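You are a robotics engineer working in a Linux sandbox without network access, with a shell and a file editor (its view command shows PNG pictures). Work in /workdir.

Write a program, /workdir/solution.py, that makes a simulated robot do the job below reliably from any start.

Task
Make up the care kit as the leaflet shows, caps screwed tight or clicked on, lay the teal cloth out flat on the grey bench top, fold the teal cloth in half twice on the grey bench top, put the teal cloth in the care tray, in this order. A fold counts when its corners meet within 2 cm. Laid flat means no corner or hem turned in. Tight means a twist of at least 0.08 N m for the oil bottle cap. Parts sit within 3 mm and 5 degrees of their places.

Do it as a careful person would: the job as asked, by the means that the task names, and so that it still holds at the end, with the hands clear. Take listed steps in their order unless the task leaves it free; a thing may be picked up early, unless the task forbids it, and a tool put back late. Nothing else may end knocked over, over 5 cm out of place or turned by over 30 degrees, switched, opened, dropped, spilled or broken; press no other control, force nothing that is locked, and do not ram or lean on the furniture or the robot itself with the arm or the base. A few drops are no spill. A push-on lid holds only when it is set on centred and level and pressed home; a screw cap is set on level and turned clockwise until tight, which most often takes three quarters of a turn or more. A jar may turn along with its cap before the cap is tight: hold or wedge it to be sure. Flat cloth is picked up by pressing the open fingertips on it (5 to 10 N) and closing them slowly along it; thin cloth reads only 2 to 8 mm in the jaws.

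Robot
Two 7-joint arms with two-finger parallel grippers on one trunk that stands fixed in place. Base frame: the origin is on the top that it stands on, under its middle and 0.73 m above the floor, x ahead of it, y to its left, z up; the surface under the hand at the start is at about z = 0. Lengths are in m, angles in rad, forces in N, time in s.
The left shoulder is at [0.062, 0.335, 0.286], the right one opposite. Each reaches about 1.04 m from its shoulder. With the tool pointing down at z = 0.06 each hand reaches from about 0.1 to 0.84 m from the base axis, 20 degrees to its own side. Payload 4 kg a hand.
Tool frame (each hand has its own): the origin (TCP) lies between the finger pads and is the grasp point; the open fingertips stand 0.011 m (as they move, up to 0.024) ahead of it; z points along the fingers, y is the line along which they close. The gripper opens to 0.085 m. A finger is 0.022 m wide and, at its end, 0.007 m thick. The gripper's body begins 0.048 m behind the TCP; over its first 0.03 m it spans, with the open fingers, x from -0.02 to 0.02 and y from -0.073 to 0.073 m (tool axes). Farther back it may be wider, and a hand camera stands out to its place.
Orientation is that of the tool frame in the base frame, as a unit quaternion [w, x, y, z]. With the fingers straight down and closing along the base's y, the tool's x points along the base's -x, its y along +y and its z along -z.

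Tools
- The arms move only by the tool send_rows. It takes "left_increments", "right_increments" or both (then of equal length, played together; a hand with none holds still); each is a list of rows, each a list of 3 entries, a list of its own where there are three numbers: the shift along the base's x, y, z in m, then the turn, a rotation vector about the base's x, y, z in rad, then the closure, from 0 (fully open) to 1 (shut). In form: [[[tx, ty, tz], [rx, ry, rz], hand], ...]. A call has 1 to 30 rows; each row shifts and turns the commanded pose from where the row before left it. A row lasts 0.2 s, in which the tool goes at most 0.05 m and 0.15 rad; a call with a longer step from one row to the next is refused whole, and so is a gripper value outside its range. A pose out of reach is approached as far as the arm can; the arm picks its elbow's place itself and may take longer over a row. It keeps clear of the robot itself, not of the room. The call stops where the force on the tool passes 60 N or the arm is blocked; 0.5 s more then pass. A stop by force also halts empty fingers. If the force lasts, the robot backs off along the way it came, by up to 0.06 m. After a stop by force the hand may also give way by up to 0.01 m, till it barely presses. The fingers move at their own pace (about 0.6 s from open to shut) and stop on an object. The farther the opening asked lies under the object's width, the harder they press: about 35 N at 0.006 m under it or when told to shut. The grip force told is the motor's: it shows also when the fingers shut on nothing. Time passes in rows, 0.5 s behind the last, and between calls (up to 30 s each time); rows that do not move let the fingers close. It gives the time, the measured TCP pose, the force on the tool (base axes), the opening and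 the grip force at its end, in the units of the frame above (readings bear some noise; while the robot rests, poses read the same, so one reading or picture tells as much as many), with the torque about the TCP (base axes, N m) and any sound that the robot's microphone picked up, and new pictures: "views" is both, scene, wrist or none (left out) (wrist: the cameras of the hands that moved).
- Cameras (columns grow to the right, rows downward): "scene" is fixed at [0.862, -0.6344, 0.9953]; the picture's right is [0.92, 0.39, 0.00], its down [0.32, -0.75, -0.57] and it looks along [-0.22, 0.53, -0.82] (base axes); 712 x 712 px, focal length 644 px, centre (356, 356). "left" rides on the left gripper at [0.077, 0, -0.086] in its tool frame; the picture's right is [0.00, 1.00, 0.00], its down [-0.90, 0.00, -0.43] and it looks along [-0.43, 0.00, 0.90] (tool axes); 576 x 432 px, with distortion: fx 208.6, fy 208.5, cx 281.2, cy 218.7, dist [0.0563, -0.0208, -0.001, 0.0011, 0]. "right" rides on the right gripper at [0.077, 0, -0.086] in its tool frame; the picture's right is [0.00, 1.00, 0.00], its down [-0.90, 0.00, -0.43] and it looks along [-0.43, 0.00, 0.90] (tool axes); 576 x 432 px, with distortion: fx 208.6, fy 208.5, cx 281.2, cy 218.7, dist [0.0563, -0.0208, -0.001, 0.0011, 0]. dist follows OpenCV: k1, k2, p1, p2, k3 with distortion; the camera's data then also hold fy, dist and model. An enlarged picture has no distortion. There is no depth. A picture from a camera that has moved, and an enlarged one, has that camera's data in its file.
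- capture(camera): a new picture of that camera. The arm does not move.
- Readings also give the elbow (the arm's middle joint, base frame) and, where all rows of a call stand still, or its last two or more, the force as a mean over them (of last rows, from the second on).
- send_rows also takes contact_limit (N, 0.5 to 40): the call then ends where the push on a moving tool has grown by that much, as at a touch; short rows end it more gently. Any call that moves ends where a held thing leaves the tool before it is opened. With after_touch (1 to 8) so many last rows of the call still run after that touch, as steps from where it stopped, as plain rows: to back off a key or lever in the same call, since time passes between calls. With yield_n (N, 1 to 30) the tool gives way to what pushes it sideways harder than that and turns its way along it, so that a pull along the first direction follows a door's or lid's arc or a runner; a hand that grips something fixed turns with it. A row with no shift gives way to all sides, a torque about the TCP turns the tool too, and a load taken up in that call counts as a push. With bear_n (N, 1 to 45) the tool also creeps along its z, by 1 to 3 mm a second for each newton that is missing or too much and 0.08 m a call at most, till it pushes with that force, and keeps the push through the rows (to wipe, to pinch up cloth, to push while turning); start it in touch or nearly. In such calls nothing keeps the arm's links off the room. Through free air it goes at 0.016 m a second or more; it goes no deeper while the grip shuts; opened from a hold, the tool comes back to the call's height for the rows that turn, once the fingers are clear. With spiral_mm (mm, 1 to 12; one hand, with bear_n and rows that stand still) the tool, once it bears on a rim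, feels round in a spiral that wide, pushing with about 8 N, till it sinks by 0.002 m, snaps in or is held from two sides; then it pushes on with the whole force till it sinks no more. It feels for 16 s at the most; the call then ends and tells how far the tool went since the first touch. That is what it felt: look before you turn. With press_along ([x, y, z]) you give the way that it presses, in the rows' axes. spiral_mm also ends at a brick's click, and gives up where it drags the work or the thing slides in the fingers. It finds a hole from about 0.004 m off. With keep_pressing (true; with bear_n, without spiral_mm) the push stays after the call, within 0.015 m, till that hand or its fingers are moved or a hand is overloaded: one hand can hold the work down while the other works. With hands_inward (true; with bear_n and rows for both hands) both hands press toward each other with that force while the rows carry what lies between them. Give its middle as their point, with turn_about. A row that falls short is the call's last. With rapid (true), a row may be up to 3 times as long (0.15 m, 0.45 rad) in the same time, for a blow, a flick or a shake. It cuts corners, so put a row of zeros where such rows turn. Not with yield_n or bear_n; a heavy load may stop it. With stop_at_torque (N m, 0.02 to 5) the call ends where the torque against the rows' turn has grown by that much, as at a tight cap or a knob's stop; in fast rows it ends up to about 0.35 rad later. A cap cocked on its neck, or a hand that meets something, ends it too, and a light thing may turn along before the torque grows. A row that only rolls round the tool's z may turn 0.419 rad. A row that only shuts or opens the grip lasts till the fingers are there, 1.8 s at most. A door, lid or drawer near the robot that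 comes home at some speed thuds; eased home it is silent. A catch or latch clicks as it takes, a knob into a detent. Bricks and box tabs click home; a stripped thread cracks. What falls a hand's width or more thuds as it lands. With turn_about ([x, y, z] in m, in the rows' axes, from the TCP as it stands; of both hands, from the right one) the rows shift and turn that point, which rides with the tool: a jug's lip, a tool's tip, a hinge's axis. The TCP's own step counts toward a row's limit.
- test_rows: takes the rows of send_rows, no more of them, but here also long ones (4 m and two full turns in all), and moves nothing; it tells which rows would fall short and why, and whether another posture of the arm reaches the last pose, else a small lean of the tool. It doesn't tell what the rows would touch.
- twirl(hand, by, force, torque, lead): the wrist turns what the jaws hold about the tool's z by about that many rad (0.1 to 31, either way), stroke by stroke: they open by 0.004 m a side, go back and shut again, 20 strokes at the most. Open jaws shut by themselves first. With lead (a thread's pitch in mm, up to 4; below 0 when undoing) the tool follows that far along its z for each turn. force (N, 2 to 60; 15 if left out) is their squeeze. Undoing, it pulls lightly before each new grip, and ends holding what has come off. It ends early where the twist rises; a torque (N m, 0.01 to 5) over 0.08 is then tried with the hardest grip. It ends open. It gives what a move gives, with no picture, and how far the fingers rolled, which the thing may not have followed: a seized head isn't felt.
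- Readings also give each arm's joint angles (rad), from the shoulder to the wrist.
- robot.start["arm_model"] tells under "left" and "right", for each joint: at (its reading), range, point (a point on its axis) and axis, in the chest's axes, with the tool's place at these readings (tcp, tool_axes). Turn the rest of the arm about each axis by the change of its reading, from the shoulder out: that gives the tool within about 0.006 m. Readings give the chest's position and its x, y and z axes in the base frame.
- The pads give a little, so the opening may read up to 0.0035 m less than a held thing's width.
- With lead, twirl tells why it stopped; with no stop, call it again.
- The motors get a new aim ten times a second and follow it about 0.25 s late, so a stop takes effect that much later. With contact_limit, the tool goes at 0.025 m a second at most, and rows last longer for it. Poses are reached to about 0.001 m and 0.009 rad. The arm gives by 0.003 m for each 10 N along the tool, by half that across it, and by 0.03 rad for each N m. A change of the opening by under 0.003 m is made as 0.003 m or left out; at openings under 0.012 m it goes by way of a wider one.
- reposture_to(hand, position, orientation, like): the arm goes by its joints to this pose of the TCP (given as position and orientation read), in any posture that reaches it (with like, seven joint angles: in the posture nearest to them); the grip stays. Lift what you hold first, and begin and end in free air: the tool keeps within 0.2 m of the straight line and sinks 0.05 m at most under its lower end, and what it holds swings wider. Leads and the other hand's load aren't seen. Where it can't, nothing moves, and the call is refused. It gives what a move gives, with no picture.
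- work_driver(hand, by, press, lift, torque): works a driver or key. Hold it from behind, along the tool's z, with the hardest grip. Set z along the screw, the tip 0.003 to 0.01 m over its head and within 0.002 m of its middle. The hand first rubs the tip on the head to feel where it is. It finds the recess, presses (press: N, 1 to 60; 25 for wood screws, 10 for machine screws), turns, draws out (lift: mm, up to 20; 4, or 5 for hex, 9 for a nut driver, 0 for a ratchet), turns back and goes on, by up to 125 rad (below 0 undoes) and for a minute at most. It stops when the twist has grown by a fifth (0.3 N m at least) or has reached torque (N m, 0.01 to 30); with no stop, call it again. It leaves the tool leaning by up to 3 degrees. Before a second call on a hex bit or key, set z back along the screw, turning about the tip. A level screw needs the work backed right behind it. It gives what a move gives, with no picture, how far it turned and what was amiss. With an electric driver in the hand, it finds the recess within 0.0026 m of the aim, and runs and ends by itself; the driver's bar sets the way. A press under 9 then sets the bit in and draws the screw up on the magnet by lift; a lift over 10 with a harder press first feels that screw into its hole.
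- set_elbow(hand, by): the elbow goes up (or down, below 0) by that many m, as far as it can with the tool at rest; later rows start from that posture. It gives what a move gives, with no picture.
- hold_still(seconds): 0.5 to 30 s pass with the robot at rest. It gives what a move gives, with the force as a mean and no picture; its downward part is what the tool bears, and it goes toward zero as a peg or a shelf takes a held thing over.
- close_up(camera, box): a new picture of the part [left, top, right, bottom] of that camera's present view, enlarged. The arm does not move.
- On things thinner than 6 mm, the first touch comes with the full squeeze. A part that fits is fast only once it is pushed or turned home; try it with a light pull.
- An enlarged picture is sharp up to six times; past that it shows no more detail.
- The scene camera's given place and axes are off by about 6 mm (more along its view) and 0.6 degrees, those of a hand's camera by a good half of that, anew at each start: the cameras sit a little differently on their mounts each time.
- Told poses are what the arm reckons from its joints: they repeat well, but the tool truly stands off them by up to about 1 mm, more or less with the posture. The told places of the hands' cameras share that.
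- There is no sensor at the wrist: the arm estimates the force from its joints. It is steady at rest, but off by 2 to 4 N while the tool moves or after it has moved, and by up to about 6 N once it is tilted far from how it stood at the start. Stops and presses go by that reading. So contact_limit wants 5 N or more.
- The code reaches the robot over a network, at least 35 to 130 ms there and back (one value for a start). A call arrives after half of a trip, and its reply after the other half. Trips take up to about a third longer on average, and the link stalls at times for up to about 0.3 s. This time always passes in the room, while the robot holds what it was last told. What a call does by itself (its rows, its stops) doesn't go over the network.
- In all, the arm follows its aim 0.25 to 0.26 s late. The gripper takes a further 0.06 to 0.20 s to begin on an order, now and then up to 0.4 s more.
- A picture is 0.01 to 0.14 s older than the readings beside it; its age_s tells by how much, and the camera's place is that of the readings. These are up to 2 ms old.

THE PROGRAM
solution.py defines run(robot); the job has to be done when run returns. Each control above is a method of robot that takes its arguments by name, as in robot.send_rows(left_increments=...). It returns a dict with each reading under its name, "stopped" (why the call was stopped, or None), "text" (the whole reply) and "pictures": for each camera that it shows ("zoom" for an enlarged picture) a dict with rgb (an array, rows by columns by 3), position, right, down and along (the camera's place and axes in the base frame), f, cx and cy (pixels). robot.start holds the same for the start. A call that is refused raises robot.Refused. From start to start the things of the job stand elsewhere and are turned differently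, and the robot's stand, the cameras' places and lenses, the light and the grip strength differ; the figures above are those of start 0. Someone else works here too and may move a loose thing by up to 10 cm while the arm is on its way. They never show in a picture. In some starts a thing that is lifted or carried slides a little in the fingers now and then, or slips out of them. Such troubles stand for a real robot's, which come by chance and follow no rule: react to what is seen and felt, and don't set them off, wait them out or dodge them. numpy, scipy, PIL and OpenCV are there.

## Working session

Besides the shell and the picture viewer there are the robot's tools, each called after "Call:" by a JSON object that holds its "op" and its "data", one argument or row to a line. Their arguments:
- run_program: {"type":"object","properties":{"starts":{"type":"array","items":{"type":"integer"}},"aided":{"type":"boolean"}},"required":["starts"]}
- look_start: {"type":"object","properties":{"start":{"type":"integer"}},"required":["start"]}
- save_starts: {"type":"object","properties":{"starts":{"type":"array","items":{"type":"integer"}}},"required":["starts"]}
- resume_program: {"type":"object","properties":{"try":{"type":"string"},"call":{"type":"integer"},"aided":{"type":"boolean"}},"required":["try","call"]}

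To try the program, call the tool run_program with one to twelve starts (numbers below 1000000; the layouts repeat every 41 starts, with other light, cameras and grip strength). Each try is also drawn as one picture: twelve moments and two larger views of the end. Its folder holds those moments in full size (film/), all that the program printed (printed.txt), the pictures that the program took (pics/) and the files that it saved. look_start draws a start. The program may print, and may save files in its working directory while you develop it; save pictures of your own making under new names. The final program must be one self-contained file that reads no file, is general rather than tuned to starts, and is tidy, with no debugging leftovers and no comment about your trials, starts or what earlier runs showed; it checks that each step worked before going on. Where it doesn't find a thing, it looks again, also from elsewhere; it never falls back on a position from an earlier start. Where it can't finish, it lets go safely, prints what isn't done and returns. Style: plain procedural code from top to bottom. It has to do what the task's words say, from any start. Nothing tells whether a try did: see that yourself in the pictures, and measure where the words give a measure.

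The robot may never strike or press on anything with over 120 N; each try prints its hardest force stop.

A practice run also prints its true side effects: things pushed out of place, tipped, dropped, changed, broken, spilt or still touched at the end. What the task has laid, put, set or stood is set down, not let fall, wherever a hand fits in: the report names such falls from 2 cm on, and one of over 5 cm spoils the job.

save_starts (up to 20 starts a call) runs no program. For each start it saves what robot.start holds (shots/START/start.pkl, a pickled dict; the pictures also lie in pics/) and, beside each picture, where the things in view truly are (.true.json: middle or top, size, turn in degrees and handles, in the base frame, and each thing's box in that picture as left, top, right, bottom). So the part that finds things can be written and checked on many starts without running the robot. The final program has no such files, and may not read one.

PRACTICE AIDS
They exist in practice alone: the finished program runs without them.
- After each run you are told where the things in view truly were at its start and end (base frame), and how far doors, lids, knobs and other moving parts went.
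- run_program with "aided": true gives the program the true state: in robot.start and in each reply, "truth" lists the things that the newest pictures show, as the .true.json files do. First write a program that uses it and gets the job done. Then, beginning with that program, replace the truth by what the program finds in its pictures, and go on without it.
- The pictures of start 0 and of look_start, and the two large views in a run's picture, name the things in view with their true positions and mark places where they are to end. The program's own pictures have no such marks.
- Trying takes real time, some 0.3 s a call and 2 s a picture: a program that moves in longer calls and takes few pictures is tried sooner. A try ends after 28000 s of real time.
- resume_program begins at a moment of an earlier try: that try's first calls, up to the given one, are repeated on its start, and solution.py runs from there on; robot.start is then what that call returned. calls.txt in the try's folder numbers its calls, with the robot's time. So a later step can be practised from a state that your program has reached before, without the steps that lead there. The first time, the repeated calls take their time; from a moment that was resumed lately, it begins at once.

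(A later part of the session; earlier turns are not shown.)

```bash
cd /workdir; cat src/c_cloth.py
```

```text
# ---------------------------------------------------------------- seeing the cloth

CLOTH = 0.293
EDGE = 0.739
BOTH_SIDES = dict(left=(0.065, 0.122), right=(0.065, -0.122))


def free_middle():
    """The middle of the bench between the leaflet, the front edge and the tray."""
    c, R = S["tray"]
    return vec(0.548, min(-0.03, (c + np.vstack(TRAY_PIECES) @ R.T)[:, 1].min() - 0.19), 0)


def outline(v, centre, z):
    """The cloth's outline, counterclockwise with a point every millimetre."""
    mask, _ = plan_view(v, centre, 0.45, z, image=tinted(v, "cloth"))
    mask = cv2.morphologyEx((mask > 0.5).astype(np.uint8), cv2.MORPH_CLOSE, np.ones((5, 5), np.uint8))
    contours, _ = cv2.findContours(mask, cv2.RETR_EXTERNAL, cv2.CHAIN_APPROX_NONE)
    if not contours or max(map(cv2.contourArea, contours)) < 3000:
        return None
    P = (max(contours, key=cv2.contourArea)[:, 0, ::-1] + 0.5) * 0.001 - 0.45 + centre[:2]
    P = ndimage.gaussian_filter1d(P if spread(P) > 0 else P[::-1], 1.2, axis=0, mode="wrap")
    way = np.r_[0, np.cumsum(np.linalg.norm(np.roll(P, -1, 0) - P, axis=1))]
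    steps = np.arange(0, way[-1], 0.001)
    S["dbg"] = v
    return np.column_stack([np.interp(steps, way[:-1], P[:, 0]), np.interp(steps, way[:-1], P[:, 1]), 0 * steps])


def spread(P):
    """The share of the open cloth's area that an outline encloses."""
    return float(np.sum(P[:, 0] * np.roll(P[:, 1], -1) - P[:, 1] * np.roll(P[:, 0], -1))) / 2 / CLOTH ** 2


def part_hands():
    """Takes each hand to its own side, one at a time; by the joints where the straight way is barred."""
    for h in HANDS:
        high = at(S[h]["p"], max(S[h]["p"][2], 0.2))
        go(h, high, leaned(h, high, S[h]["R"]))
    for h in ("right", "left", "right"):
        if not done(go(h, vec(0.45, 0.45 * SIDE_OF[h], 0.33), down(-np.pi))):
            by_joints(h)


def look_at_cloth(centre=None, z=0.003):
    """The outline from above; looks again from elsewhere while the cloth is not wholly in view."""
    centre = free_middle() if centre is None else centre
    for shift in (0.25, -0.15, 0.4, 0):
        R = down(-np.pi, -0.11)
        p = hand_for_eye("left", vec(min(centre[0] + 0.025, 0.59), centre[1], 0.43), R)
        legs = ({h: (at(S[h]["p"], max(S[h]["p"][2], 0.2)),) for h in HANDS},
                {"left": (p, leaned("left", p, R, span=0.7), OPEN), "right": (vec(0.42, -0.45, 0.28), down(-np.pi), OPEN)})
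        if not done(move(*legs)):
            part_hands()
            move(legs[1])
        v = snap("left", centre, 0.29, 0.0)
        P = outline(v, centre, z)
        if P is not None and in_picture(v, project(v, P), 6).all():
            return P
        centre = free_middle() + shift * EY if P is None else P.mean(0)
    raise Failed("the cloth was not found")


def turning(P, reach):
    before, after = P - np.roll(P, reach, 0), np.roll(P, -reach, 0) - P
    return np.arctan2(np.cross(before, after)[:, 2], (before * after).sum(1))


def vertices(P):
    turn = turning(P, 10) + turning(P, 22)
    return np.flatnonzero((turn == ndimage.maximum_filter1d(turn, 31, mode="wrap")) & (turn > 1.1))


def inward(P, i):
    return unit(unit(P[i - 40] - P[i]) + unit(P[(i + 40) % len(P)] - P[i]))


def four_sides(P):
    """Fits four straight sides to an outline. Gives their corners, counterclockwise, and how far it strays from them."""
    u = heading(np.radians(cv2.minAreaRect((P[:, :2] * 1000).astype(np.float32))[2]))
    w = np.cross(EZ, u)
    ends = [int(np.argmax(P @ d)) for d in (u + w, w - u, -u - w, u - w)]
    normals, offsets = [], []
    for i, j in zip(ends, ends[1:] + ends[:1]):
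        side = P[(i + np.arange((j - i) % len(P) + 2)) % len(P), :2]
        dx, dy, x, y = cv2.fitLine((1000 * side).astype(np.float32), cv2.DIST_L1, 0, 0.01, 0.01)[:, 0]
        normal = vec(dy, -dx) * np.sign(vec(dx, dy) @ (side[-1] - side[0]))
        normals.append(normal)
        offsets.append(normal @ vec(x, y) / 1000)
    normals, offsets = np.array(normals), np.array(offsets)
    K = np.array([at(np.linalg.lstsq(normals[[k - 1, k]], offsets[[k - 1, k]], rcond=None)[0], 0) for k in range(4)])
    return K, float(abs((P[:, :2] @ normals.T - offsets).max(1)).max())


def sides_of(K):
    return np.linalg.norm(np.roll(K, -1, 0) - K, axis=1)


def lies_flat(P, slack):
    """Whether the outline has the open cloth's sides and corners, but for so much."""
    K, stray = four_sides(P)
    cut = np.linalg.norm(P[:, None] - K, axis=2).min(0)
    trace("FLAT", slack, spread(P), sides_of(K), cut, stray)
    return sides_of(K).min() > CLOTH - 0.004 - slack and cut.max() < 0.75 * slack and stray < 0.005 + 0.5 * slack


def hems(P, trailing):
    """Scored pairs of the outline's vertices, the likeliest ends of a hem first: sharp, square, a hem apart and trailing."""
    found, corners = [], vertices(P)
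    sharp, skew = np.minimum(turning(P, 8), 1.4), abs(turning(P, 20) - 1.5)
    behind = ((P @ trailing).max() - P @ trailing) / np.ptp(P @ trailing)
    for i, j in itertools.permutations(corners, 2):
        run = (i + np.arange((j - i) % len(P) + 1)) % len(P)
        if 0.13 < norm(P[j] - P[i]) < CLOTH + 0.015 and len(run) < 420:
            bulge = np.ptp(P[run] @ np.cross(EZ, unit(P[j] - P[i])))
            passed = sum(max(0, sharp[k] - 0.8) for k in corners if k in run[1:-1])
            score = 1.9 * sharp[[i, j]].min() - 0.8 * skew[[i, j]].sum() - 1.4 * behind[[i, j]].min() - 17 * bulge
            found.append((score - 0.01 * abs(len(run) - 1000 * CLOTH) - 0.4 * passed, i, j))
    return [hem for hem in sorted(found, reverse=True) if hem[0] > -1.5]


def well_on(P, p, step, closing, bite):
    """Steps on from p till both fingertips stand on the cloth; gives that place and the line to close along."""
    contour = (1000 * P[:, :2]).astype(np.float32)

    def depth(q):
        fingers = [1000 * (q + side * closing * (bite / 2 + 0.0035))[:2] for side in (-1, 1)]
        return min(7, *(cv2.pointPolygonTest(contour, tuple(finger), True) for finger in fingers))
    return max((p + t * step for t in np.arange(0, 0.055, 0.001)), key=depth), closing


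# ---------------------------------------------------------------- handling the cloth

def tips(h):
    return S[h]["p"] + reach_of_tips(S[h]["gap"]) * S[h]["R"][:, 2]


def holds(h):
    return 0.0006 < S[h]["gap"] < 0.02


def yaw_range(h, p):
    """The yaws that the last wrist joint allows at p, with some room."""
    middle = bearing(p - shoulder(h)) - np.pi * SIDE_OF[h]
    return middle - 2.72, middle + 2.72


def tips_at(h, p, yaw, gap=0.0, lean=0 * EZ, level=True):
    """The pose with the fingertips at p, leaned as asked and as the reach needs; level keeps the fingers at one height."""
    R = rot(lean) @ down(np.clip(yaw, *yaw_range(h, p)))
    R = leaned(h, p + 0.02 * EZ, R, R[:, 1] if level else None, 0.675)
    return p + EZ * 0.011 * abs(R[2, 0]) - reach_of_tips(gap) * R[:, 2], R, gap


def easy_yaw(h, p, closing, turn=0.0, later=None, outward=0 * EZ):
    """Of the two yaws that close the fingers along a line, the one that suits the wrist now and after a turn."""
    def cost(yaw):
        over = [abs(a - np.clip(a, *yaw_range(h, q))) for a, q in ((yaw, p), (yaw + turn, p if later is None else later))]
        return 2 * over[0] + over[1] + heading(yaw) @ outward
    return min(bearing(closing) + np.pi * np.arange(-3.5, 4), key=cost)


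def making_way(h, out, yaw, splay=0.0):
    """A lean round the closing line that splays a hand from its fellow, and takes the nearer one out of the other arm's way."""
    across = heading(yaw + np.pi / 2)
    return across * ((np.cross(EZ, out) * splay - 0.3 * SIDE_OF[h] * EX * min(out[0], 0) ** 2) @ across)


def fits(poses):
    """Whether hands in these poses are over the bench, in reach and clear of the things and of each other."""
    points = [p + 0.005 * EZ + hand_points(gap) @ R.T for p, R, gap in poses.values()]
    if len(points) == 2 and np.linalg.norm(points[0][:, None] - points[1], axis=2).min() < 0.02:
        return False
    if max(hand[:12, 0].max() for hand in points) > EDGE:
        return False
    return room(np.vstack(points), ["bench"]) > 0.006 and all(arm_span(h, p, R) < 0.695 for h, (p, R, _) in poses.items())


def arms_apart(poses):
    """How far, seen from above, either wrist keeps from the other arm."""
    wrists = {h: p - 0.31 * R[:, 2] for h, (p, R, _) in poses.items()}
    return min(np.linalg.norm((np.linspace(shoulder(h), wrists[h], 40) - wrists[other])[:, :2], axis=1).min()
               for h, other in (HANDS, HANDS[::-1]))


def lean_of(poses):
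    return max(np.arccos(-R[2, 2]) for _, R, _ in poses.values())


def handy(poses):
    """Whether both hands can work the cloth in these poses: about upright, and with their arms apart."""
    return lean_of(poses) < 0.45 and arms_apart(poses) > 0.095 and fits(poses)


def way_onto(poses):
    """Legs that turn the hands while they are high and well apart, and then set them down."""
    return [{h: (p + vec(0, 0.08 * SIDE_OF[h], 0.17), R, gap) for h, (p, R, gap) in poses.items()},
            {h: (p + 0.07 * EZ, R, gap) for h, (p, R, gap) in poses.items()}, poses]


def raise_elbow():
    """Keeps the left upper arm above the leaflet."""
    note(S["robot"].set_elbow(hand="left", by=0.15))


def lift_off(hands):
    move({h: (S[h]["p"] + 0.08 * EZ,) for h in hands}, {h: (S[h]["p"] + vec(0, 0.05 * SIDE_OF[h], 0.19),) for h in hands})


def unpinch(slides, gap):
    """Opens the fingers while they press and slide, so that they smooth the pleats out, and lifts off."""
    move({**{h: () for h in slides}, "rows": 2},
         {**{h: (S[h]["p"] + slide, None, gap) for h, slide in slides.items()}, "rows": round(gap / 0.008), "ease": True},
         {"rows": 1}, bear_n=5)
    lift_off(slides)


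def pinch(poses, slides, force=7):
    """Presses the open fingers on the cloth, shuts them slowly as the hands slide, and lets go unless each then holds."""
    if not done(move(*way_onto(poses))):
        return False
    bite = max(gap for _, _, gap in poses.values())
    steps = [{h: (p + slides[h] * (1 - gap / bite), None, gap) for h, (p, _, _) in poses.items()}
             for gap in (*np.linspace(bite, 0.015, round(bite / 0.006 - 1.5)), 0)]
    move({"rows": 3}, *steps, {"rows": 2}, bear_n=force)
    pressed = {h: (S[h]["p"] + 0.002 * EZ,) for h in poses}
    move({h: (S[h]["p"] + 0.014 * EZ,) for h in poses}, {"rows": 1})
    trace("GAPS", [S[h]["gap"] for h in poses], [S[h]["force"] for h in poses], bite, force)
    if all(map(holds, poses)):
        return True
    move(pressed)
    unpinch({h: -slide for h, slide in slides.items()}, bite)
    return False


def laying(way, end, length, run_up=0.056):
    """A way to lay so much hanging cloth down, and the pinches' path for it as points and speeds."""
    steps = ((length + run_up, length + 0.026, 0.12), (length - 0.03 + run_up / 2, length - 0.029, 0.24),
             (0.045 + run_up / 7, 0.042, 0.18), (0.013, 0.012, 0.14) if length < 0.2 else (-0.002, 0.026, 0.14), (0, 0, 0.05))
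    return way, [(end - back * way + z * EZ, speed) for back, z, speed in steps]


def scraping(y):
    """As laying, but the trailing hem is drawn over the bench's front edge, which turns its curled corners out."""
    steps = ((-0.089, 0.29, 0.15), (0.026, 0.29, 0.12), (0.026, 0.205, 0.12), (-0.119, 0.186, 0.2), (-0.184, 0.123, 0.2),
             (-0.219, 0.045, 0.2), (-0.326, 0.03, 0.14), (-0.324, 0.004, 0.05))
    return -EX, [(vec(EDGE + x, y, z), speed) for x, z, speed in steps]


def grip_pose(stroke, h, p, turn=0.0, gap=0.0, level=True):
    yaw = stroke["yaws"][h] + turn
    lean = making_way(h, SIDE_OF[h] * heading(stroke["line"] + turn), yaw, stroke["splay"])
    return tips_at(h, p, yaw, gap, lean + stroke["tilt"] * np.cross(EZ, rot(EZ * turn) @ stroke["closings"][h]), level)


def abreast(stroke, middle, share=1.0, speed=0.18):
    """A leg that brings the two pinches either side of middle, with a share of the stroke's turn made."""
    turn, level = share * stroke["turn"], share == 0 or middle[2] < 0.04 and stroke["presses"]
    half = heading(stroke["line"] + turn) * stroke["span"] / 2
    return {"speed": speed, **{h: grip_pose(stroke, h, middle + side * half, turn, 0.0, level) for h, side in SIDE_OF.items()}}


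def plan_stroke(holds_on, goals, bite, z=0.003, sided=False, presses=False, tilt=0.0):
    """Plans to pinch the cloth with both hands and lay it down elsewhere, the pinched edge leading.

    holds_on: choices of two grips, each a point and the line to close along, and of the side that is to lead.
    goals: choices of the way to lay it, with the path. sided: the inner fingers stay put as the outer ones close.
    presses: the fingers are to press as they open again. tilt: the outer fingers stand lower, beside the cloth.
    """
    strokes = []
    for (grips, outer), order, (way, path) in itertools.product(holds_on, (1, -1), goals):
        ends, closings = zip(*grips[::order])
        line, span = np.pi / 2 + wrap(bearing(ends[0] - ends[1]) - np.pi / 2), norm(ends[0] - ends[1])
        outer = heading(line + np.pi / 2) * np.sign(outer @ heading(line + np.pi / 2))
        turn = wrap(bearing(way) - bearing(outer))
        if max(abs(line - np.pi / 2), abs(line + turn - np.pi / 2)) > 2.05:
            continue
        stroke = dict(line=line, turn=turn, way=way, path=path, bite=bite, presses=presses, tilt=tilt,
                      splay=0.09 * (span < 0.17), closings={}, yaws={}, poses={})
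        for h, p, closing in zip(HANDS, ends, closings):
            out = SIDE_OF[h] * heading(line)
            later = path[-1][0] + rot(EZ * turn) @ out * span / 2
            stroke["closings"][h] = -closing if closing @ out < -0.3 else closing
            stroke["yaws"][h] = easy_yaw(h, p, closing, turn, later, out * (4 if stroke["splay"] else 0.1))
            stroke["poses"][h] = grip_pose(stroke, h, p + z * EZ, gap=bite)
        gathered = sum(abs(closing @ heading(line)) for closing in closings) * bite / 2
        share = sided * min(1, max(span - 0.156, 0.002) / (gathered + 1e-6))
        stroke["slides"] = {h: -share * closing * bite / 2 for h, closing in stroke["closings"].items()}
        stroke.update(start=(sum(ends) + sum(stroke["slides"].values())) / 2, gathered=gathered,
                      span=max(span - gathered, min(span, 0.157)) - 0.004)
        if handy(stroke["poses"]):
            lean, apart = lean_of(stroke["poses"]), arms_apart(stroke["poses"])
            strokes.append((abs(turn) + 3 * lean + 0.5 * abs(line + turn - np.pi / 2) + 20 * max(0, 0.15 - apart), stroke))
    for cost, stroke in sorted(strokes, key=lambda s: s[0]):
        marks = [abreast(stroke, at(p, max(p[2], 0.055))) for p, _ in (stroke["path"][1], stroke["path"][-1])]
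        if reachable(*way_onto(stroke["poses"]), abreast(stroke, at(stroke["start"], 0.15), 0), *marks):
            trace("STROKE", cost, np.degrees([stroke["line"], stroke["turn"], *stroke["yaws"].values()]).round(), stroke["span"], stroke["way"], len(stroke["path"]))
            return stroke
    if strokes:
        trace("NOSTROKE", len(strokes))
    return None


def pull_taut(stroke, limit):
    """Draws the hands slowly apart, up to a span or till the cloth is taut, and leaves it just so."""
    for _ in range(4):
        span = norm(tips("left") - tips("right"))
        if span > limit - 0.004 or not all(map(holds, HANDS)):
            break
        before = S["right"]["force"][1] - S["left"]["force"][1]
        rows = int((limit - span) / 0.004) + 1
        move({**{h: (S[h]["p"] + side * EY * (limit - span) / 2,) for h, side in SIDE_OF.items()}, "rows": rows}, contact_limit=3.5)
        if S["right"]["force"][1] - S["left"]["force"][1] > max(before + 2, 3):
            span = norm(tips("left") - tips("right")) - 0.008
            break
    trace("SPAN", stroke["span"], limit, span, S["left"]["force"], S["right"]["force"])
    stroke["span"] = span


def put_down(stroke, back):
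    """Ends a stroke that went wrong, where it began or where it was to end, with both hands empty."""
    trace("PUTDOWN", back)
    raise_elbow()
    middle = (tips("left") + tips("right")) / 2
    if back or middle[2] < 0.17 and norm((middle - stroke["start"])[:2]) < 0.015:
        legs = [abreast(stroke, at(stroke["start"], z), 0) for z in (max(middle[2], 0.15 * back), 0.012)]
    else:
        legs = [abreast(stroke, stroke["path"][-1][0] + 0.012 * EZ)]
    any(done(move(*legs)) for _ in range(3))
    move({h: (None, None, stroke["bite"]) for h in HANDS})
    lift_off(HANDS)


def lift_and_lay(stroke, limit=0.0, over=0.0):
    """Lifts what is pinched, widens it up to a limit and lays it along the stroke's path; tells whether that went through."""
    start, (first, speed), (end, _) = stroke["start"], stroke["path"][0], stroke["path"][-1]
    midway = at(end + 0.55 * (first - end), first[2] + over)
    legs = [abreast(stroke, at(start, z), 0, 0.15) for z in (0.03, min(midway[2], 0.15))]
    legs += [abreast(stroke, at(start + t * (midway - start), midway[2]), t) for t in (0.33, 0.67, 1)]
    if done(move(*legs)) and all(map(holds, HANDS)):
        if limit > stroke["span"]:
            pull_taut(stroke, limit)
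        if done(move(abreast(stroke, first, 1, speed), {"rows": 3})) and all(map(holds, HANDS)):
            trace("stage", "hang", at(first, first[2] / 2), first[2] / 2 + 0.1)
            if done(move(*[abreast(stroke, p, 1, speed) for p, speed in stroke["path"][1:]])):
                S["trailing"] = -stroke["way"]
                trace("stage", "laid", end - 0.08 * stroke["way"], 0.2)
                return True
    put_down(stroke, over > 0)
    return False


# ---------------------------------------------------------------- opening, folding and stowing the cloth

def brush_out(P):
    """Brushes each corner that is turned in outward, with shut fingers just above the cloth; gives the outline then."""
    K = four_sides(P)[0]
    cuts = np.linalg.norm(P[:, None] - K, axis=2).min(0)
    for corner, cut in zip(K[cuts > 0.01], cuts[cuts > 0.01]):
        out = unit(corner - K.mean(0))
        for h in HANDS:
            yaw = easy_yaw(h, corner, out)
            first, last = ({h: tips_at(h, corner + way * out + 0.0035 * EZ, yaw)} for way in (-2 * cut - 0.022, 0.004))
            if all(fits(poses) and lean_of(poses) < 0.3 for poses in (first, last)):
                trace("BRUSH", h, corner, cut)
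                go(*(("left", vec(0.45, 0.4, 0.33)) if h == "right" else ("right", vec(0.42, -0.45, 0.28))))
                move(*way_onto(first), {**last, "speed": 0.05})
                lift_off([h])
                break
    if cuts.max() > 0.01:
        P = look_at_cloth()
        show(P, [], "brushed")
    return P


def smooth_out(P):
    """Strokes two corners at a time flat and draws them apart, as long as a side or a diagonal is short."""
    tried = []
    for _ in range(7):
        if P[:, 0].min() < 0.368 and slide(corners_from(P, EX)[1], free_middle() + EX * CLOTH / 2, BOTH_SIDES, 0.0):
            P = look_at_cloth()
            show(P, [], "centred")
        K = four_sides(P)[0]
        C, ins = P[np.linalg.norm(P[:, None] - K, axis=2).argmin(0)], np.array([unit(K.mean(0) - corner) for corner in K])
        if not lies_flat(P, 0.036) or np.linalg.norm(C - K, axis=1).max() > 0.012:
            break
        pulls = [(CLOTH - norm(C[k] - C[k - 1]), k, k - 1) for k in range(4)]
        pulls += [((norm(K[k + 1] - K[k - 1]) - norm(K[k] - K[k + 2])) / 2, k, k + 2) for k in (0, 1)]
        for short, i, j in sorted(pulls, reverse=True):
            mark = np.r_[K[i] + K[j], abs(K[i] - K[j]), 0.3 * np.sign(np.prod((K[i] - K[j])[:2])) * (j - i == 2)]
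            if short < 0.006:
                return P
            if sum(norm(mark - other) < 0.1 for other in tried) > (short > 0.012):
                continue
            tried.append(mark)
            legs, outs = stroking(C[[i, j]], ins[[i, j]])
            trace("SMOOTH", short, i, j, bool(legs))
            if legs and done(move(*legs)):
                pull = min(short, 0.03) / 2 + 0.003 * (j - i != 2)
                move({"rows": 3}, {**{h: (S[h]["p"] + out * pull,) for h, out in outs.items()}, "speed": 0.025}, bear_n=5)
                lift_off(HANDS)
                P = look_at_cloth()
                show(P, [], "smoothed")
                break
        else:
            break
    return P


def stroking(corners, ins):
    """Legs that stroke shut fingers out to two corners, just above the cloth, and for each hand the way out from the other."""
    leftward = vec(-0.3 * np.sign(corners[:, 1].sum()), 1, 0)
    for order in sorted(([0, 1], [1, 0]), key=lambda order: -corners[order[0]] @ leftward):
        outs = {h: side * unit(np.subtract(*corners[order])) for h, side in SIDE_OF.items()}
        yaws = {h: easy_yaw(h, p, outs[h]) for h, p in zip(HANDS, corners[order])}
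        first, last = ({h: tips_at(h, p + 0.004 * EZ, yaws[h], 0.0, making_way(h, outs[h], yaws[h]))
                        for h, p in zip(HANDS, (corners + inset * ins)[order])} for inset in (0.036, 0.014))
        legs = [*way_onto(first), {**last, "speed": 0.05}]
        if outs["left"][1] > -0.45 and handy(last) and reachable(*legs):
            return legs, outs
    return None, None


def by_one_hand(P, attempt):
    """Hangs the cloth from one of the points that stick out farthest, and draws it out on the free bench."""
    points = sorted(vertices(P), key=lambda k: -norm(P[k] - P.mean(0)) + 0.3 * P[k, 1] + 0.03 * np.sin(attempt * k))
    for k, h in itertools.product([*points, *range(0, len(P), 50)], HANDS[::-1]):
        p, closing = well_on(P, P[k], inward(P, k), inward(P, k), 0.052)
        poses = {h: tips_at(h, at(p, 0.003 + 0.008 * in_compartment(p)), easy_yaw(h, p, closing), 0.052)}
        if fits(poses):
            break
    else:
        raise Failed("there is no way to take the cloth")
    show(P, [p], "one")
    if h == "right":
        go("left", vec(0.4, 0.55, 0.33))
    if pinch(poses, {h: 0 * EZ}):
        middle, yaw = free_middle() - 0.02 * EX, yaw_of(S[h]["R"])
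        yaw = easy_yaw(h, p, S[h]["R"][:, 1], outward=-9 * heading(yaw))
        first, last = (0.17, -0.24) if h == "right" else (-0.2, 0.12)
        move({h: (at(S[h]["p"], 0.25),), "speed": 0.18},
             {h: tips_at(h, middle + vec(0, first, 0.38), yaw, level=False), "speed": 0.18},
             {h: tips_at(h, middle + vec(0, last, 0.015), yaw, level=False), "speed": 0.18})
        go(h, gap=0.04)
        lift_off([h])
        S["trailing"] = -SIDE_OF[h] * EY


def by_the_ends(P, bite):
    """Grips on the far ends of a heap. One keeps well beside the corner there, so that the two flaps hang unequal."""
    few = np.arange(0, len(P), 4)
    far = np.linalg.norm(P[few, None] - P[few], axis=2)
    i, j = sorted(few[list(np.unravel_index(np.argmax(far), far.shape))], key=lambda k: P[k] @ S["trailing"])
    tip = np.argmax(turning(P, 8) * (np.linalg.norm(P - P[j], axis=1) < 0.08))
    beside = np.argmax(np.linalg.norm(P - P[i], axis=1) * (np.linalg.norm(P - P[tip], axis=1) > 0.07))
    head = well_on(P, P[i], inward(P, i), -inward(P, i), bite)
    goals = [laying(way, free_middle() + 0.098 * way + vec(0, -0.04, 0.004), 0.262, 0.046) for way in (EX, -EX)]
    for k in (beside, j) if turning(P, 8)[tip] > 0.95 else (j,):
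        along = unit(P[(k + 20) % len(P)] - P[k - 20])
        into = np.cross(EZ, along)
        for closing in (along, -into) if turning(P, 20)[k] < 0.8 else (-into, along):
            grips = [head, well_on(P, P[k] + 0.015 * into, into, closing, bite)]
            yield [(grips, side * np.cross(P[k] - P[i], EZ)) for side in (1, -1)], goals


def by_a_hem(P, bite, skip):
    """Grips on the ends of the likeliest hems, best closing along the hem and laid over the bench's edge."""
    middle, found, options = free_middle(), hems(P, S["trailing"])[:4], []
    goals = (scraping(middle[1]), 0), (laying(EX, middle + vec(0.133, 0, 0.004), 0.262), 0.4 if spread(P) > 0.7 else 0.1)
    for rank, (score, i, j) in enumerate(found):
        u = unit(P[j] - P[i])
        w = np.cross(EZ, u)
        ends = [((well_on(P, P[k] + 0.015 * w, d, -d, bite), 0), (well_on(P, P[k] + 0.015 * d, w, -w, bite), 0.25))
                for k, d in ((i, u), (j, -u))]
        for choice in itertools.product(*ends, goals):
            (a, b, goal), costs = zip(*choice)
            options.append((sum(costs) - score + 9 * (rank < skip % len(found)), [([a, b], -w)], [goal]))
    return [option[1:] for option in sorted(options, key=lambda option: option[0])]


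def open_cloth():
    """Lifts and lays the cloth by its likeliest hem till it lies flat; gives its outline then."""
    heaped, best, stale, misses = True, 0.0, 0, 0
    for attempt in range(40):
        P = look_at_cloth()
        if lies_flat(P, 0.036):
            show(P, [], "near")
            P = smooth_out(brush_out(P))
            if lies_flat(P, 0.009 + 0.0005 * max(0, attempt - 20)):
                return P
        area = spread(P)
        if not misses:
            best, stale = (area, 0) if area > best + 0.06 else (best, stale + 1)
        heaped = heaped and area < 0.45 or area < 0.25
        bite = 0.052 if heaped else 0.04 + 0.006 * min(misses, 2)
        choices = by_the_ends(P, bite) if heaped else by_a_hem(P, bite, misses // 2)
        strokes = (plan_stroke(*choice, bite, sided=True, presses=True) for choice in choices)
        stuck = stale > (1 + 2 * (best > 0.7) if area < 0.68 else 5) or misses > 3
        stroke = None if stuck else next(filter(None, strokes), None)
        if not stroke:
            by_one_hand(P, attempt)
            heaped, best, stale, misses = True, 0.0, 0, 0
            continue
        show(P, [p for p, _, _ in stroke["poses"].values()], "ends" if heaped else "hem" if stroke["way"][0] > 0 else "scr")
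        if not pinch(stroke["poses"], stroke["slides"]):
            misses += 1
            continue
        limit = CLOTH - 0.03 - 1.75 * stroke["gathered"] if area > 0.7 else 0.3
        stroke["span"] = max(min(0.155, stroke["span"]), min(stroke["span"], limit))
        if lift_and_lay(stroke, limit):
            unpinch({h: rot(EZ * stroke["turn"]) @ d * (bite / 2 + 0.006) for h, d in stroke["closings"].items()}, bite)
        heaped, misses = False, 0
    raise Failed("the cloth would not lie flat")
```

```bash
cd /workdir; for s in 49 50 52 54 60 65 67 68; do echo == $s; grep -E "TRUTH.*(flat|fold|stowed|end )|FOLDED|OVERSHOOT|PAT|FINISH" runs/038_start$s/log.txt | cut -c1-100; done; cat src/z_dev.py; cat src/e_run.py
```

```text
== 49
TRUTH -1 flat A0.99 0.99 0.012 pairs [290.0, 290.0, 294.0, 295.0, 412.0, 415.0] ((0.396 0.01 0.012) 
TRUTH -1 fold1 A0.50 0.51 0.017 pairs [14.0, 17.0, 279.0, 283.0, 287.0, 289.0] ((0.455 0.008 0.009) 
OVERSHOOT -0.0013
FOLDED 0.499 [-0.002, -0.0006, -0.0018, 0.0063] 0.0034 0.007
TRUTH -1 fold2 A0.25 0.26 0.019 pairs [6.0, 7.0, 9.0, 12.0, 12.0, 14.0] ((0.475 -0.136 0.005) (0.475
OVERSHOOT -0.0012
FOLDED 0.2536 [-0.003, -0.0013, 0.0027, 0.0061] 0.0029 0.0015
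TRUTH -1 stowed A0.23 0.24 0.037 pairs [2.0, 8.0, 9.0, 16.0, 17.0, 19.0] ((0.52 0.078 0.01) (0.518 0
PAT left [0.5264, 0.093, 0.03] 0.0
TRUTH -1 end A0.23 0.24 0.037 pairs [3.0, 6.0, 8.0, 15.0, 17.0, 18.0] ((0.52 0.078 0.01) (0.519 0.08
FOLDED 0.233 [-0.0163, -0.0043, -0.0014, 0.0036] 0.0047 0.015
FINISH 1289.7 4144.6614
== 50
TRUTH -1 flat A0.99 0.99 0.008 pairs [289.0, 289.0, 293.0, 296.0, 405.0, 420.0] ((0.695 -0.188 0.001
TRUTH -1 fold1 A0.50 0.5 0.015 pairs [6.0, 13.0, 287.0, 288.0, 290.0, 291.0] ((0.473 -0.222 0.01) (0
OVERSHOOT 0.0001
FOLDED 0.4971 [-0.0026, 0.0001, -0.0013, 0.006] 0.0043 0.0078
TRUTH -1 fold2 A0.25 0.26 0.022 pairs [4.0, 6.0, 6.0, 15.0, 15.0, 19.0] ((0.457 -0.078 0.007) (0.461
OVERSHOOT 0.0079
FOLDED 0.2546 [-0.0024, -0.0009, 0.0023, 0.0043] 0.0058 0.0055
TRUTH -1 stowed A0.24 0.25 0.03 pairs [5.0, 7.0, 10.0, 17.0, 21.0, 25.0] ((0.658 0.2 0.023) (0.66 0.
PAT left [0.6647, 0.2198, 0.03] 0.0
TRUTH -1 end A0.24 0.25 0.03 pairs [5.0, 5.0, 8.0, 16.0, 19.0, 23.0] ((0.659 0.199 0.014) (0.661 0.2
FOLDED 0.2386 [-0.0085, -0.0048, -0.0003, 0.0022] 0.0057 0.0085
FINISH 975.6 2904.6444
== 52
TRUTH -1 flat A0.98 0.97 0.007 pairs [287.0, 290.0, 293.0, 293.0, 409.0, 414.0] ((0.391 -0.178 0.001
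TRUTH -1 fold1 A0.49 0.5 0.015 pairs [8.0, 17.0, 276.0, 282.0, 290.0, 296.0] ((0.469 -0.232 0.003) (
OVERSHOOT 0.0045
FOLDED 0.4938 [-0.0038, -0.0024, 0.0019, 0.0023] 0.0052 0.0
TRUTH -1 fold2 A0.25 0.27 0.015 pairs [5.0, 14.0, 15.0, 17.0, 22.0, 22.0] ((0.48 -0.085 0.015) (0.48
OVERSHOOT 0.0001
FOLDED 0.2537 [0.0002, 0.0007, 0.0014, 0.0023] 0.0034 0.0078
TRUTH -1 stowed A0.24 0.24 0.043 pairs [12.0, 13.0, 17.0, 17.0, 18.0, 21.0] ((0.63 0.227 0.023) (0.6
PAT left [0.6275, 0.223, 0.03] 0.0
TRUTH -1 end A0.24 0.24 0.043 pairs [12.0, 13.0, 15.0, 15.0, 16.0, 24.0] ((0.631 0.225 0.019) (0.633
FOLDED 0.239 [-0.0069, -0.0055, -0.0043, 0.0059] 0.0042 0.015
FINISH 1506.2 4299.7181
== 54
TRUTH -1 flat A0.98 0.98 0.009 pairs [288.0, 290.0, 290.0, 293.0, 404.0, 417.0] ((0.413 -0.238 0.009
TRUTH -1 fold1 A0.49 0.5 0.015 pairs [3.0, 6.0, 285.0, 288.0, 291.0, 294.0] ((0.459 -0.272 0.008) (0
OVERSHOOT 0.0027
FOLDED 0.4935 [-0.0052, -0.0016, 0.0027, 0.0035] 0.003 0.0005
TRUTH -1 fold2 A0.26 0.26 0.017 pairs [3.0, 6.0, 16.0, 16.0, 20.0, 21.0] ((0.452 -0.128 0.002) (0.45
OVERSHOOT 0.0083
FOLDED 0.2591 [0.0008, 0.0031, 0.0039, 0.005] 0.0091 -0.0018
TRUTH -1 stowed A0.25 0.26 0.024 pairs [1.0, 6.0, 14.0, 14.0, 15.0, 15.0] ((0.606 0.117 0.013) (0.60
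PAT left [0.5951, 0.1304, 0.03] 0.0
TRUTH -1 end A0.25 0.26 0.024 pairs [2.0, 3.0, 13.0, 13.0, 14.0, 15.0] ((0.606 0.117 0.009) (0.605 0
FOLDED 0.2464 [-0.0032, -0.003, -0.0012, 0.0047] 0.0046 0.0
FINISH 691.4 1777.9988
== 60
TRUTH -1 flat A0.98 0.98 0.008 pairs [290.0, 292.0, 292.0, 293.0, 407.0, 418.0] ((0.385 0.06 0.001) 
TRUTH -1 fold1 A0.50 0.5 0.015 pairs [6.0, 12.0, 287.0, 291.0, 291.0, 295.0] ((0.452 0.055 0.001) (0
OVERSHOOT 0.0019
FOLDED 0.4989 [-0.0028, -0.0006, 0.0026, 0.0037] 0.0053 0.0008
TRUTH -1 fold2 A0.25 0.26 0.019 pairs [2.0, 3.0, 10.0, 10.0, 11.0, 11.0] ((0.452 -0.077 0.001) (0.45
OVERSHOOT 0.0195
FOLDED 0.2541 [-0.0022, -0.0009, 0.0026, 0.0047] 0.0036 0.0063
TRUTH -1 flat A0.97 0.96 0.01 pairs [284.0, 289.0, 295.0, 296.0, 410.0, 413.0] ((0.415 0.064 0.001) 
TRUTH -1 fold1 A0.50 0.51 0.013 pairs [10.0, 14.0, 282.0, 292.0, 293.0, 303.0] ((0.465 0.056 0.001) 
OVERSHOOT -0.0016
FOLDED 0.4978 [-0.0041, -0.0022, 0.0011, 0.0094] 0.0062 0.006
TRUTH -1 fold2 A0.26 0.27 0.023 pairs [1.0, 6.0, 7.0, 10.0, 12.0, 12.0] ((0.465 -0.102 0.001) (0.456
OVERSHOOT 0.0019
FOLDED 0.2603 [-0.0012, 0.0012, 0.0037, 0.0087] 0.0062 0.008
FINISH 1328.6 4172.3148
== 65
TRUTH -1 flat A0.99 0.98 0.01 pairs [289.0, 291.0, 293.0, 294.0, 407.0, 419.0] ((0.416 -0.18 0.005) 
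TRUTH -1 fold1 A0.50 0.51 0.015 pairs [8.0, 11.0, 287.0, 291.0, 293.0, 297.0] ((0.462 -0.232 0.004) 
OVERSHOOT 0.0036
FOLDED 0.5036 [-0.0014, 0.0, 0.0035, 0.0049] 0.006 0.01
TRUTH -1 fold2 A0.26 0.26 0.027 pairs [4.0, 5.0, 7.0, 10.0, 13.0, 13.0] ((0.485 -0.098 0.009) (0.483
OVERSHOOT -0.0018
FOLDED 0.2554 [-0.0014, -0.0012, 0.002, 0.0082] 0.0043 0.0095
TRUTH -1 stowed A0.24 0.25 0.034 pairs [6.0, 9.0, 10.0, 16.0, 17.0, 23.0] ((0.622 0.205 0.032) (0.60
PAT left [0.6171, 0.2133, 0.03] 0.0
TRUTH -1 end A0.25 0.25 0.033 pairs [6.0, 9.0, 10.0, 13.0, 15.0, 19.0] ((0.626 0.203 0.013) (0.61 0.
FOLDED 0.2461 [-0.0012, -0.0003, 0.0005, 0.0009] 0.0117 0.0145
TRUTH -1 flat A0.99 0.98 0.009 pairs [290.0, 290.0, 290.0, 294.0, 409.0, 414.0] ((0.693 -0.175 0.009
TRUTH -1 fold1 A0.50 0.51 0.017 pairs [11.0, 22.0, 282.0, 284.0, 290.0, 291.0] ((0.487 -0.216 0.005)
OVERSHOOT -0.0063
FOLDED 0.5025 [-0.0023, -0.0007, -0.0002, 0.0081] 0.0041 0.0055
TRUTH -1 fold2 A0.26 0.26 0.028 pairs [13.0, 14.0, 17.0, 18.0, 23.0, 24.0] ((0.475 -0.096 0.015) (0.
OVERSHOOT 0.004
FOLDED 0.2562 [0.0001, 0.0001, 0.0031, 0.004] 0.0047 0.0015
TRUTH -1 stowed A0.23 0.24 0.036 pairs [12.0, 15.0, 17.0, 18.0, 22.0, 24.0] ((0.625 0.195 0.028) (0.
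PAT left [0.6176, 0.2016, 0.03] 0.0
TRUTH -1 end A0.23 0.24 0.036 pairs [6.0, 15.0, 17.0, 21.0, 23.0, 28.0] ((0.627 0.19 0.014) (0.625 0
FOLDED 0.2287 [-0.0212, -0.0027, -0.002, 0.0037] 0.0054 0.013
FINISH 1390.6 4198.5111
== 67
TRUTH -1 flat A0.99 0.98 0.01 pairs [288.0, 288.0, 292.0, 294.0, 406.0, 416.0] ((0.431 -0.24 0.001) 
TRUTH -1 fold1 A0.51 0.52 0.015 pairs [8.0, 13.0, 287.0, 289.0, 297.0, 299.0] ((0.471 -0.307 0.001) 
OVERSHOOT 0.0006
FOLDED 0.5052 [-0.0012, 0.0002, 0.0024, 0.0067] 0.0062 0.0095
TRUTH -1 fold2 A0.25 0.25 0.027 pairs [9.0, 10.0, 12.0, 12.0, 15.0, 22.0] ((0.467 -0.146 0.003) (0.4
OVERSHOOT 0.0069
FOLDED 0.2488 [-0.0125, -0.0067, 0.0074, 0.0115] 0.0057 -0.0005
TRUTH -1 stowed A0.21 0.22 0.043 pairs [12.0, 15.0, 16.0, 17.0, 28.0, 28.0] ((0.69 0.214 0.042) (0.6
PAT left [0.6818, 0.2197, 0.03] 0.0
TRUTH -1 end A0.22 0.23 0.041 pairs [13.0, 14.0, 14.0, 16.0, 25.0, 30.0] ((0.696 0.2 0.021) (0.673 0
FOLDED 0.2169 [-0.0152, -0.0138, -0.012, 0.0003] 0.0092 0.0143
TRUTH -1 flat A0.99 0.98 0.008 pairs [289.0, 291.0, 294.0, 294.0, 410.0, 416.0] ((0.396 -0.226 0.004
TRUTH -1 fold1 A0.51 0.5 0.011 pairs [10.0, 12.0, 283.0, 292.0, 293.0, 302.0] ((0.473 -0.303 0.004) 
OVERSHOOT -0.0008
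FOLDED 0.5063 [-0.0005, 0.0004, -0.0001, 0.0083] 0.0058 0.004
TRUTH -1 fold2 A0.27 0.28 0.02 pairs [8.0, 11.0, 17.0, 19.0, 23.0, 27.0] ((0.457 -0.141 0.007) (0.48
OVERSHOOT 0.0157
FOLDED 0.2718 [-0.0026, 0.0058, 0.0065, 0.018] 0.0043 0.0028
FINISH 1277.4 4214.9152
== 68
TRUTH -1 flat A0.98 0.98 0.007 pairs [288.0, 291.0, 295.0, 295.0, 407.0, 419.0] ((0.4 -0.172 0.002) 
TRUTH -1 fold1 A0.48 0.48 0.022 pairs [10.0, 13.0, 283.0, 283.0, 292.0, 292.0] ((0.47 -0.234 0.002) 
OVERSHOOT -0.0008
FOLDED 0.4804 [-0.0054, -0.0033, -0.0079, 0.0083] 0.0117 0.0
TRUTH -1 flat A0.99 0.98 0.017 pairs [288.0, 289.0, 290.0, 292.0, 406.0, 413.0] ((0.396 -0.169 0.002
TRUTH -1 fold1 A0.49 0.49 0.024 pairs [4.0, 13.0, 287.0, 288.0, 293.0, 294.0] ((0.467 -0.231 0.002) 
OVERSHOOT 0.0005
FOLDED 0.4886 [-0.0032, -0.0029, -0.0044, 0.0047] 0.0051 0.0125
FINISH 1273.4 4052.9084

# ---- development helpers
import time, pickle, os
from PIL import Image
T0=time.time(); CNT=[0]; TRUTH={}
def fmt(x):
    if isinstance(x,np.ndarray): return str(np.round(x,4).tolist())
    if isinstance(x,(float,np.floating)): return str(round(float(x),4))
    if isinstance(x,(list,tuple)): return '('+' '.join(fmt(y) for y in x)+')'
    if isinstance(x,dict): return '{'+' '.join(str(k)+':'+fmt(y) for k,y in x.items())+'}'
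    return str(x)
def log(*a):
    with open('log.txt','a') as f: f.write(' '.join(fmt(x) for x in a)+'\n')
def keep_truth(reply):
    for t in reply.get('truth') or []:
        TRUTH[t['name']+(' top' if 'top' in t and t['name']=='care tray' else '')]=t
def trace(kind,*a):
    if kind=='move':
        reply,poses=a; off={h:miss(h)>0.014 for h in poses}
        keep_truth(reply); S['clock']=reply['clock']
        extra=reply['text'].split('chest axes')[1].split('\n',1)[1:]
        log('  mv t=%.1f w=%d'%(reply['clock'],time.time()-T0),*[(h[0],len(poses[h]),S[h]['p'],'e',np.round(1000*(S[h]['p']-S[h]['aim']),1),'gap',S[h]['gap'],S[h]['squeeze'],'F',S[h]['force'],'q7',S[h]['q'][6],'el',round(S[h]['elbow'][2],3),'OFF' if off[h] else '') for h in poses],*[e[:400].replace('\n',' ') for e in extra if not e.startswith('stops so far') or reply['stopped']])
    elif kind=='snap':
        reply,v=a
        keep_truth(reply)
        CNT[0]+=1; v['id']=CNT[0]
        ok,buf=cv2.imencode('.png',v['rgb'][...,::-1]); open('v%03d.png'%CNT[0],'wb').write(buf.tobytes())
        pickle.dump(dict({k:x for k,x in v.items() if k!='rgb'},truth=dict(TRUTH)),open('v%03d.pkl'%CNT[0],'wb'))
        log('  snap',CNT[0],v['camera'])
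    elif kind=='test':
        if 'every row' not in a[0]: log('  test',a[0][:330].replace('\n',' '))
    elif kind=='found':
        n=a[0]; t=TRUTH.get(TN[n])
        if n not in S['things']: log('NOTFOUND',*a)
        else:
            c,R=S['things'][n]
            log('found',n,a[1],middle_of(n,c,R),'tilt %.1f yaw %.0f'%(np.degrees(np.arccos(min(1,R[2,2]))),np.degrees(bearing(R[:,0]))),*(('err',np.round(1000*(middle_of(n,c,R)-t['centre']),1),t['tilt'],t['yaw']) if t else ()))
    elif kind=='survey':
        log('SURVEY t=%d'%(time.time()-T0),[(n,np.round(np.array(off_seat(n))*(1000,1000,57),1)) for n in S['placed'][-1:] if n in S['things']])
    elif kind=='stage':
        snap('scene',a[1],a[2]); C=np.array(TRUTH['teal cloth']['own_corners']) if 'teal cloth' in TRUTH else None
        if C is not None: log('STAGE',a[0],CNT[0],np.round(1000*C).astype(int).tolist(),np.round(1000*np.sort([norm(C[i]-C[j]) for i in range(4) for j in range(i)])).astype(int).tolist())
    elif kind=='way': S.setdefault('ways',[]).append(a)
    elif kind=='waysin': log('WAYSIN',[w for w in sorted(S.pop('ways'),key=lambda w:w[0])[:2]])
    elif kind=='begin': keep_truth(a[0].start); S['sid']=start_id(); S['wall']=4000
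    elif kind=='finish':
        snap('scene',S['tray'][0],0.2); log('FINISH',S.get('clock'),time.time()-T0)
        for k,t in TRUTH.items():
            if k in TN.values() or k in ('care tray','teal cloth'): log('END',t)
    elif kind=='img':
        Image.fromarray(a[1]).save('d%03d_%s.png'%(CNT[0],a[0]))
    else: log(kind,*a)
IDS={(0.4754, 0.432, 0.3127): 0, (0.3919, 0.5143, 0.3505): 1, (0.4647, 0.5045, 0.2773): 2, (0.3949, 0.3744, 0.3131): 3, (0.4372, 0.4503, 0.3449): 4, (0.4168, 0.3496, 0.292): 5, (0.4627, 0.4927, 0.2627): 6, (0.4794, 0.5658, 0.2987): 7, (0.442, 0.4768, 0.2466): 8, (0.4069, 0.477, 0.3294): 9, (0.4994, 0.4907, 0.326): 10, (0.4241, 0.5352, 0.335): 11, (0.4317, 0.4536, 0.2793): 12, (0.516, 0.4579, 0.2992): 13, (0.4185, 0.4665, 0.3023): 14, (0.4406, 0.4909, 0.2819): 15, (0.4945, 0.5117, 0.2654): 16, (0.4664, 0.5258, 0.2838): 17, (0.2601, 0.7613, 0.2477): 18, (0.4245, 0.4613, 0.2662): 19, (0.4976, 0.4952, 0.251): 20, (0.4447, 0.4432, 0.2562): 21, (0.3929, 0.427, 0.3225): 22, (0.4583, 0.5027, 0.334): 23, (0.4159, 0.4688, 0.2643): 24, (0.4575, 0.5974, 0.2679): 25, (0.4112, 0.4731, 0.278): 26, (0.3949, 0.4362, 0.3239): 27, (0.4059, 0.4524, 0.288): 28, (0.3978, 0.3708, 0.3398): 29}
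def start_id(): return IDS.get(tuple(S["robot"].start["left_position"]),-1)

def dev_begin(robot):
    if 'left_position' not in robot.start or 'right_position' not in robot.start: robot.start.update(robot.hold_still(seconds=0.5))
    begin(robot); keep_truth(robot.start); S['sid']=start_id(); S['wall']=4000
    if not all(c in (robot.start.get('pictures') or {}) for c in ('left','right','scene')):
        pics={}
        for c in ('left','right','scene'):
            r=note(robot.capture(camera=c)); pics[c]=r['pictures'][c]; keep_truth(r)
        S['first']=dict(note(robot.hold_still(seconds=0.5)),pictures=pics)
    for h in HANDS:
        if S[h]['gap']<0.012: S[h]['grip']=1.0
class Enough(Failed): pass
def show(P,marks=(),text=''):
    v=S['dbg']; centre=at(P.mean(0),0); centre=free_middle() if centre[1]<0.15 else centre; half=0.24
    img,_=plan_view(v,centre,half,0.003); img=np.clip(img*(130/max(np.median(img[img>0]),1)),0,255).astype(np.uint8)
    def px(k): q=((vec(*k[:2])-centre[:2]+half)*1000).astype(int); return int(q[1]),int(q[0])
    t=TRUTH.get('teal cloth'); text='%d %s A%.2f'%(S['sid'],text,spread(P))
    for q in P[::6]: cv2.circle(img,px(q),1,(255,255,255),-1)
    if t:
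        for i,k in enumerate(t['own_corners']):
            cv2.circle(img,px(k),4,(255,0,0),2); cv2.putText(img,'%d'%i,(px(k)[0]+5,px(k)[1]),0,0.8,(255,255,0),2)
        C=np.array(t['own_corners']); d=np.sort([norm(C[i]-C[j]) for i in range(4) for j in range(i)])
        log('TRUTH',text,t['lies_open'],t['top_z'],'pairs',np.round(1000*d),t['own_corners']); text+=' o%.2f'%(t['lies_open'])
    for m in marks: cv2.circle(img,px(m),9,(255,255,255),3)
    img=np.ascontiguousarray(img[20:460]); cv2.putText(img,text,(3,435),0,0.9,(255,255,255),2)
    S['shown']=S.get('shown',0)+1
    trace('img','%02d_plan'%S['shown'],img)
    if (S.get('clock',0)>S.get('until',1e9) or time.time()-T0>S.get('wall',1e9)) and text.split()[1] in ('ends','hem','scr','one'): raise Enough()
def drawn(v,name,c,R):
    img=v['rgb'].copy(); P,n=edges_of(name)(c,R,v)
    for u in project(v,c+P@R.T):
        if in_picture(v,u): img[int(round(u[1])),int(round(u[0]))]=(0,255,0)
    return img
TN={OIL:'worktop oil bottle',SOAP:'wood soap bottle',TIN:'beeswax tin',OIL_CAP:'oil bottle cap',SOAP_CAP:'soap bottle cap',LID:'beeswax tin lid'}

def run_no():
    import re
    m=re.findall(r'(\d\d\d)_',os.getcwd()); return int(m[-1]) if m else -1


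# ---------------------------------------------------------------- the job

def run(robot):
    begin(robot)
    trace("begin", robot)
    to_do = ["make up the kit", "fold the cloth and put it in the tray"]
    try:
        ready_arms()
        make_kit()
        to_do.pop(0)
        put_cloth_away()
        to_do = ["check the kit at the end"]
        survey()
        if len(S["placed"]) < len(NAMES):
            raise Failed("no longer in place: " + ", ".join(name for name in NAMES if name not in S["placed"]))
        print("The kit is made up, and the cloth lies folded in the tray.")
    except (Failed, robot.Refused) as failure:
        if S["held"] and holding(S["held"]):
            set_aside(S["held"])
        part_hands()
        print("Not done: %s (%s)." % ("; ".join(to_do), failure))
    trace("finish")
```

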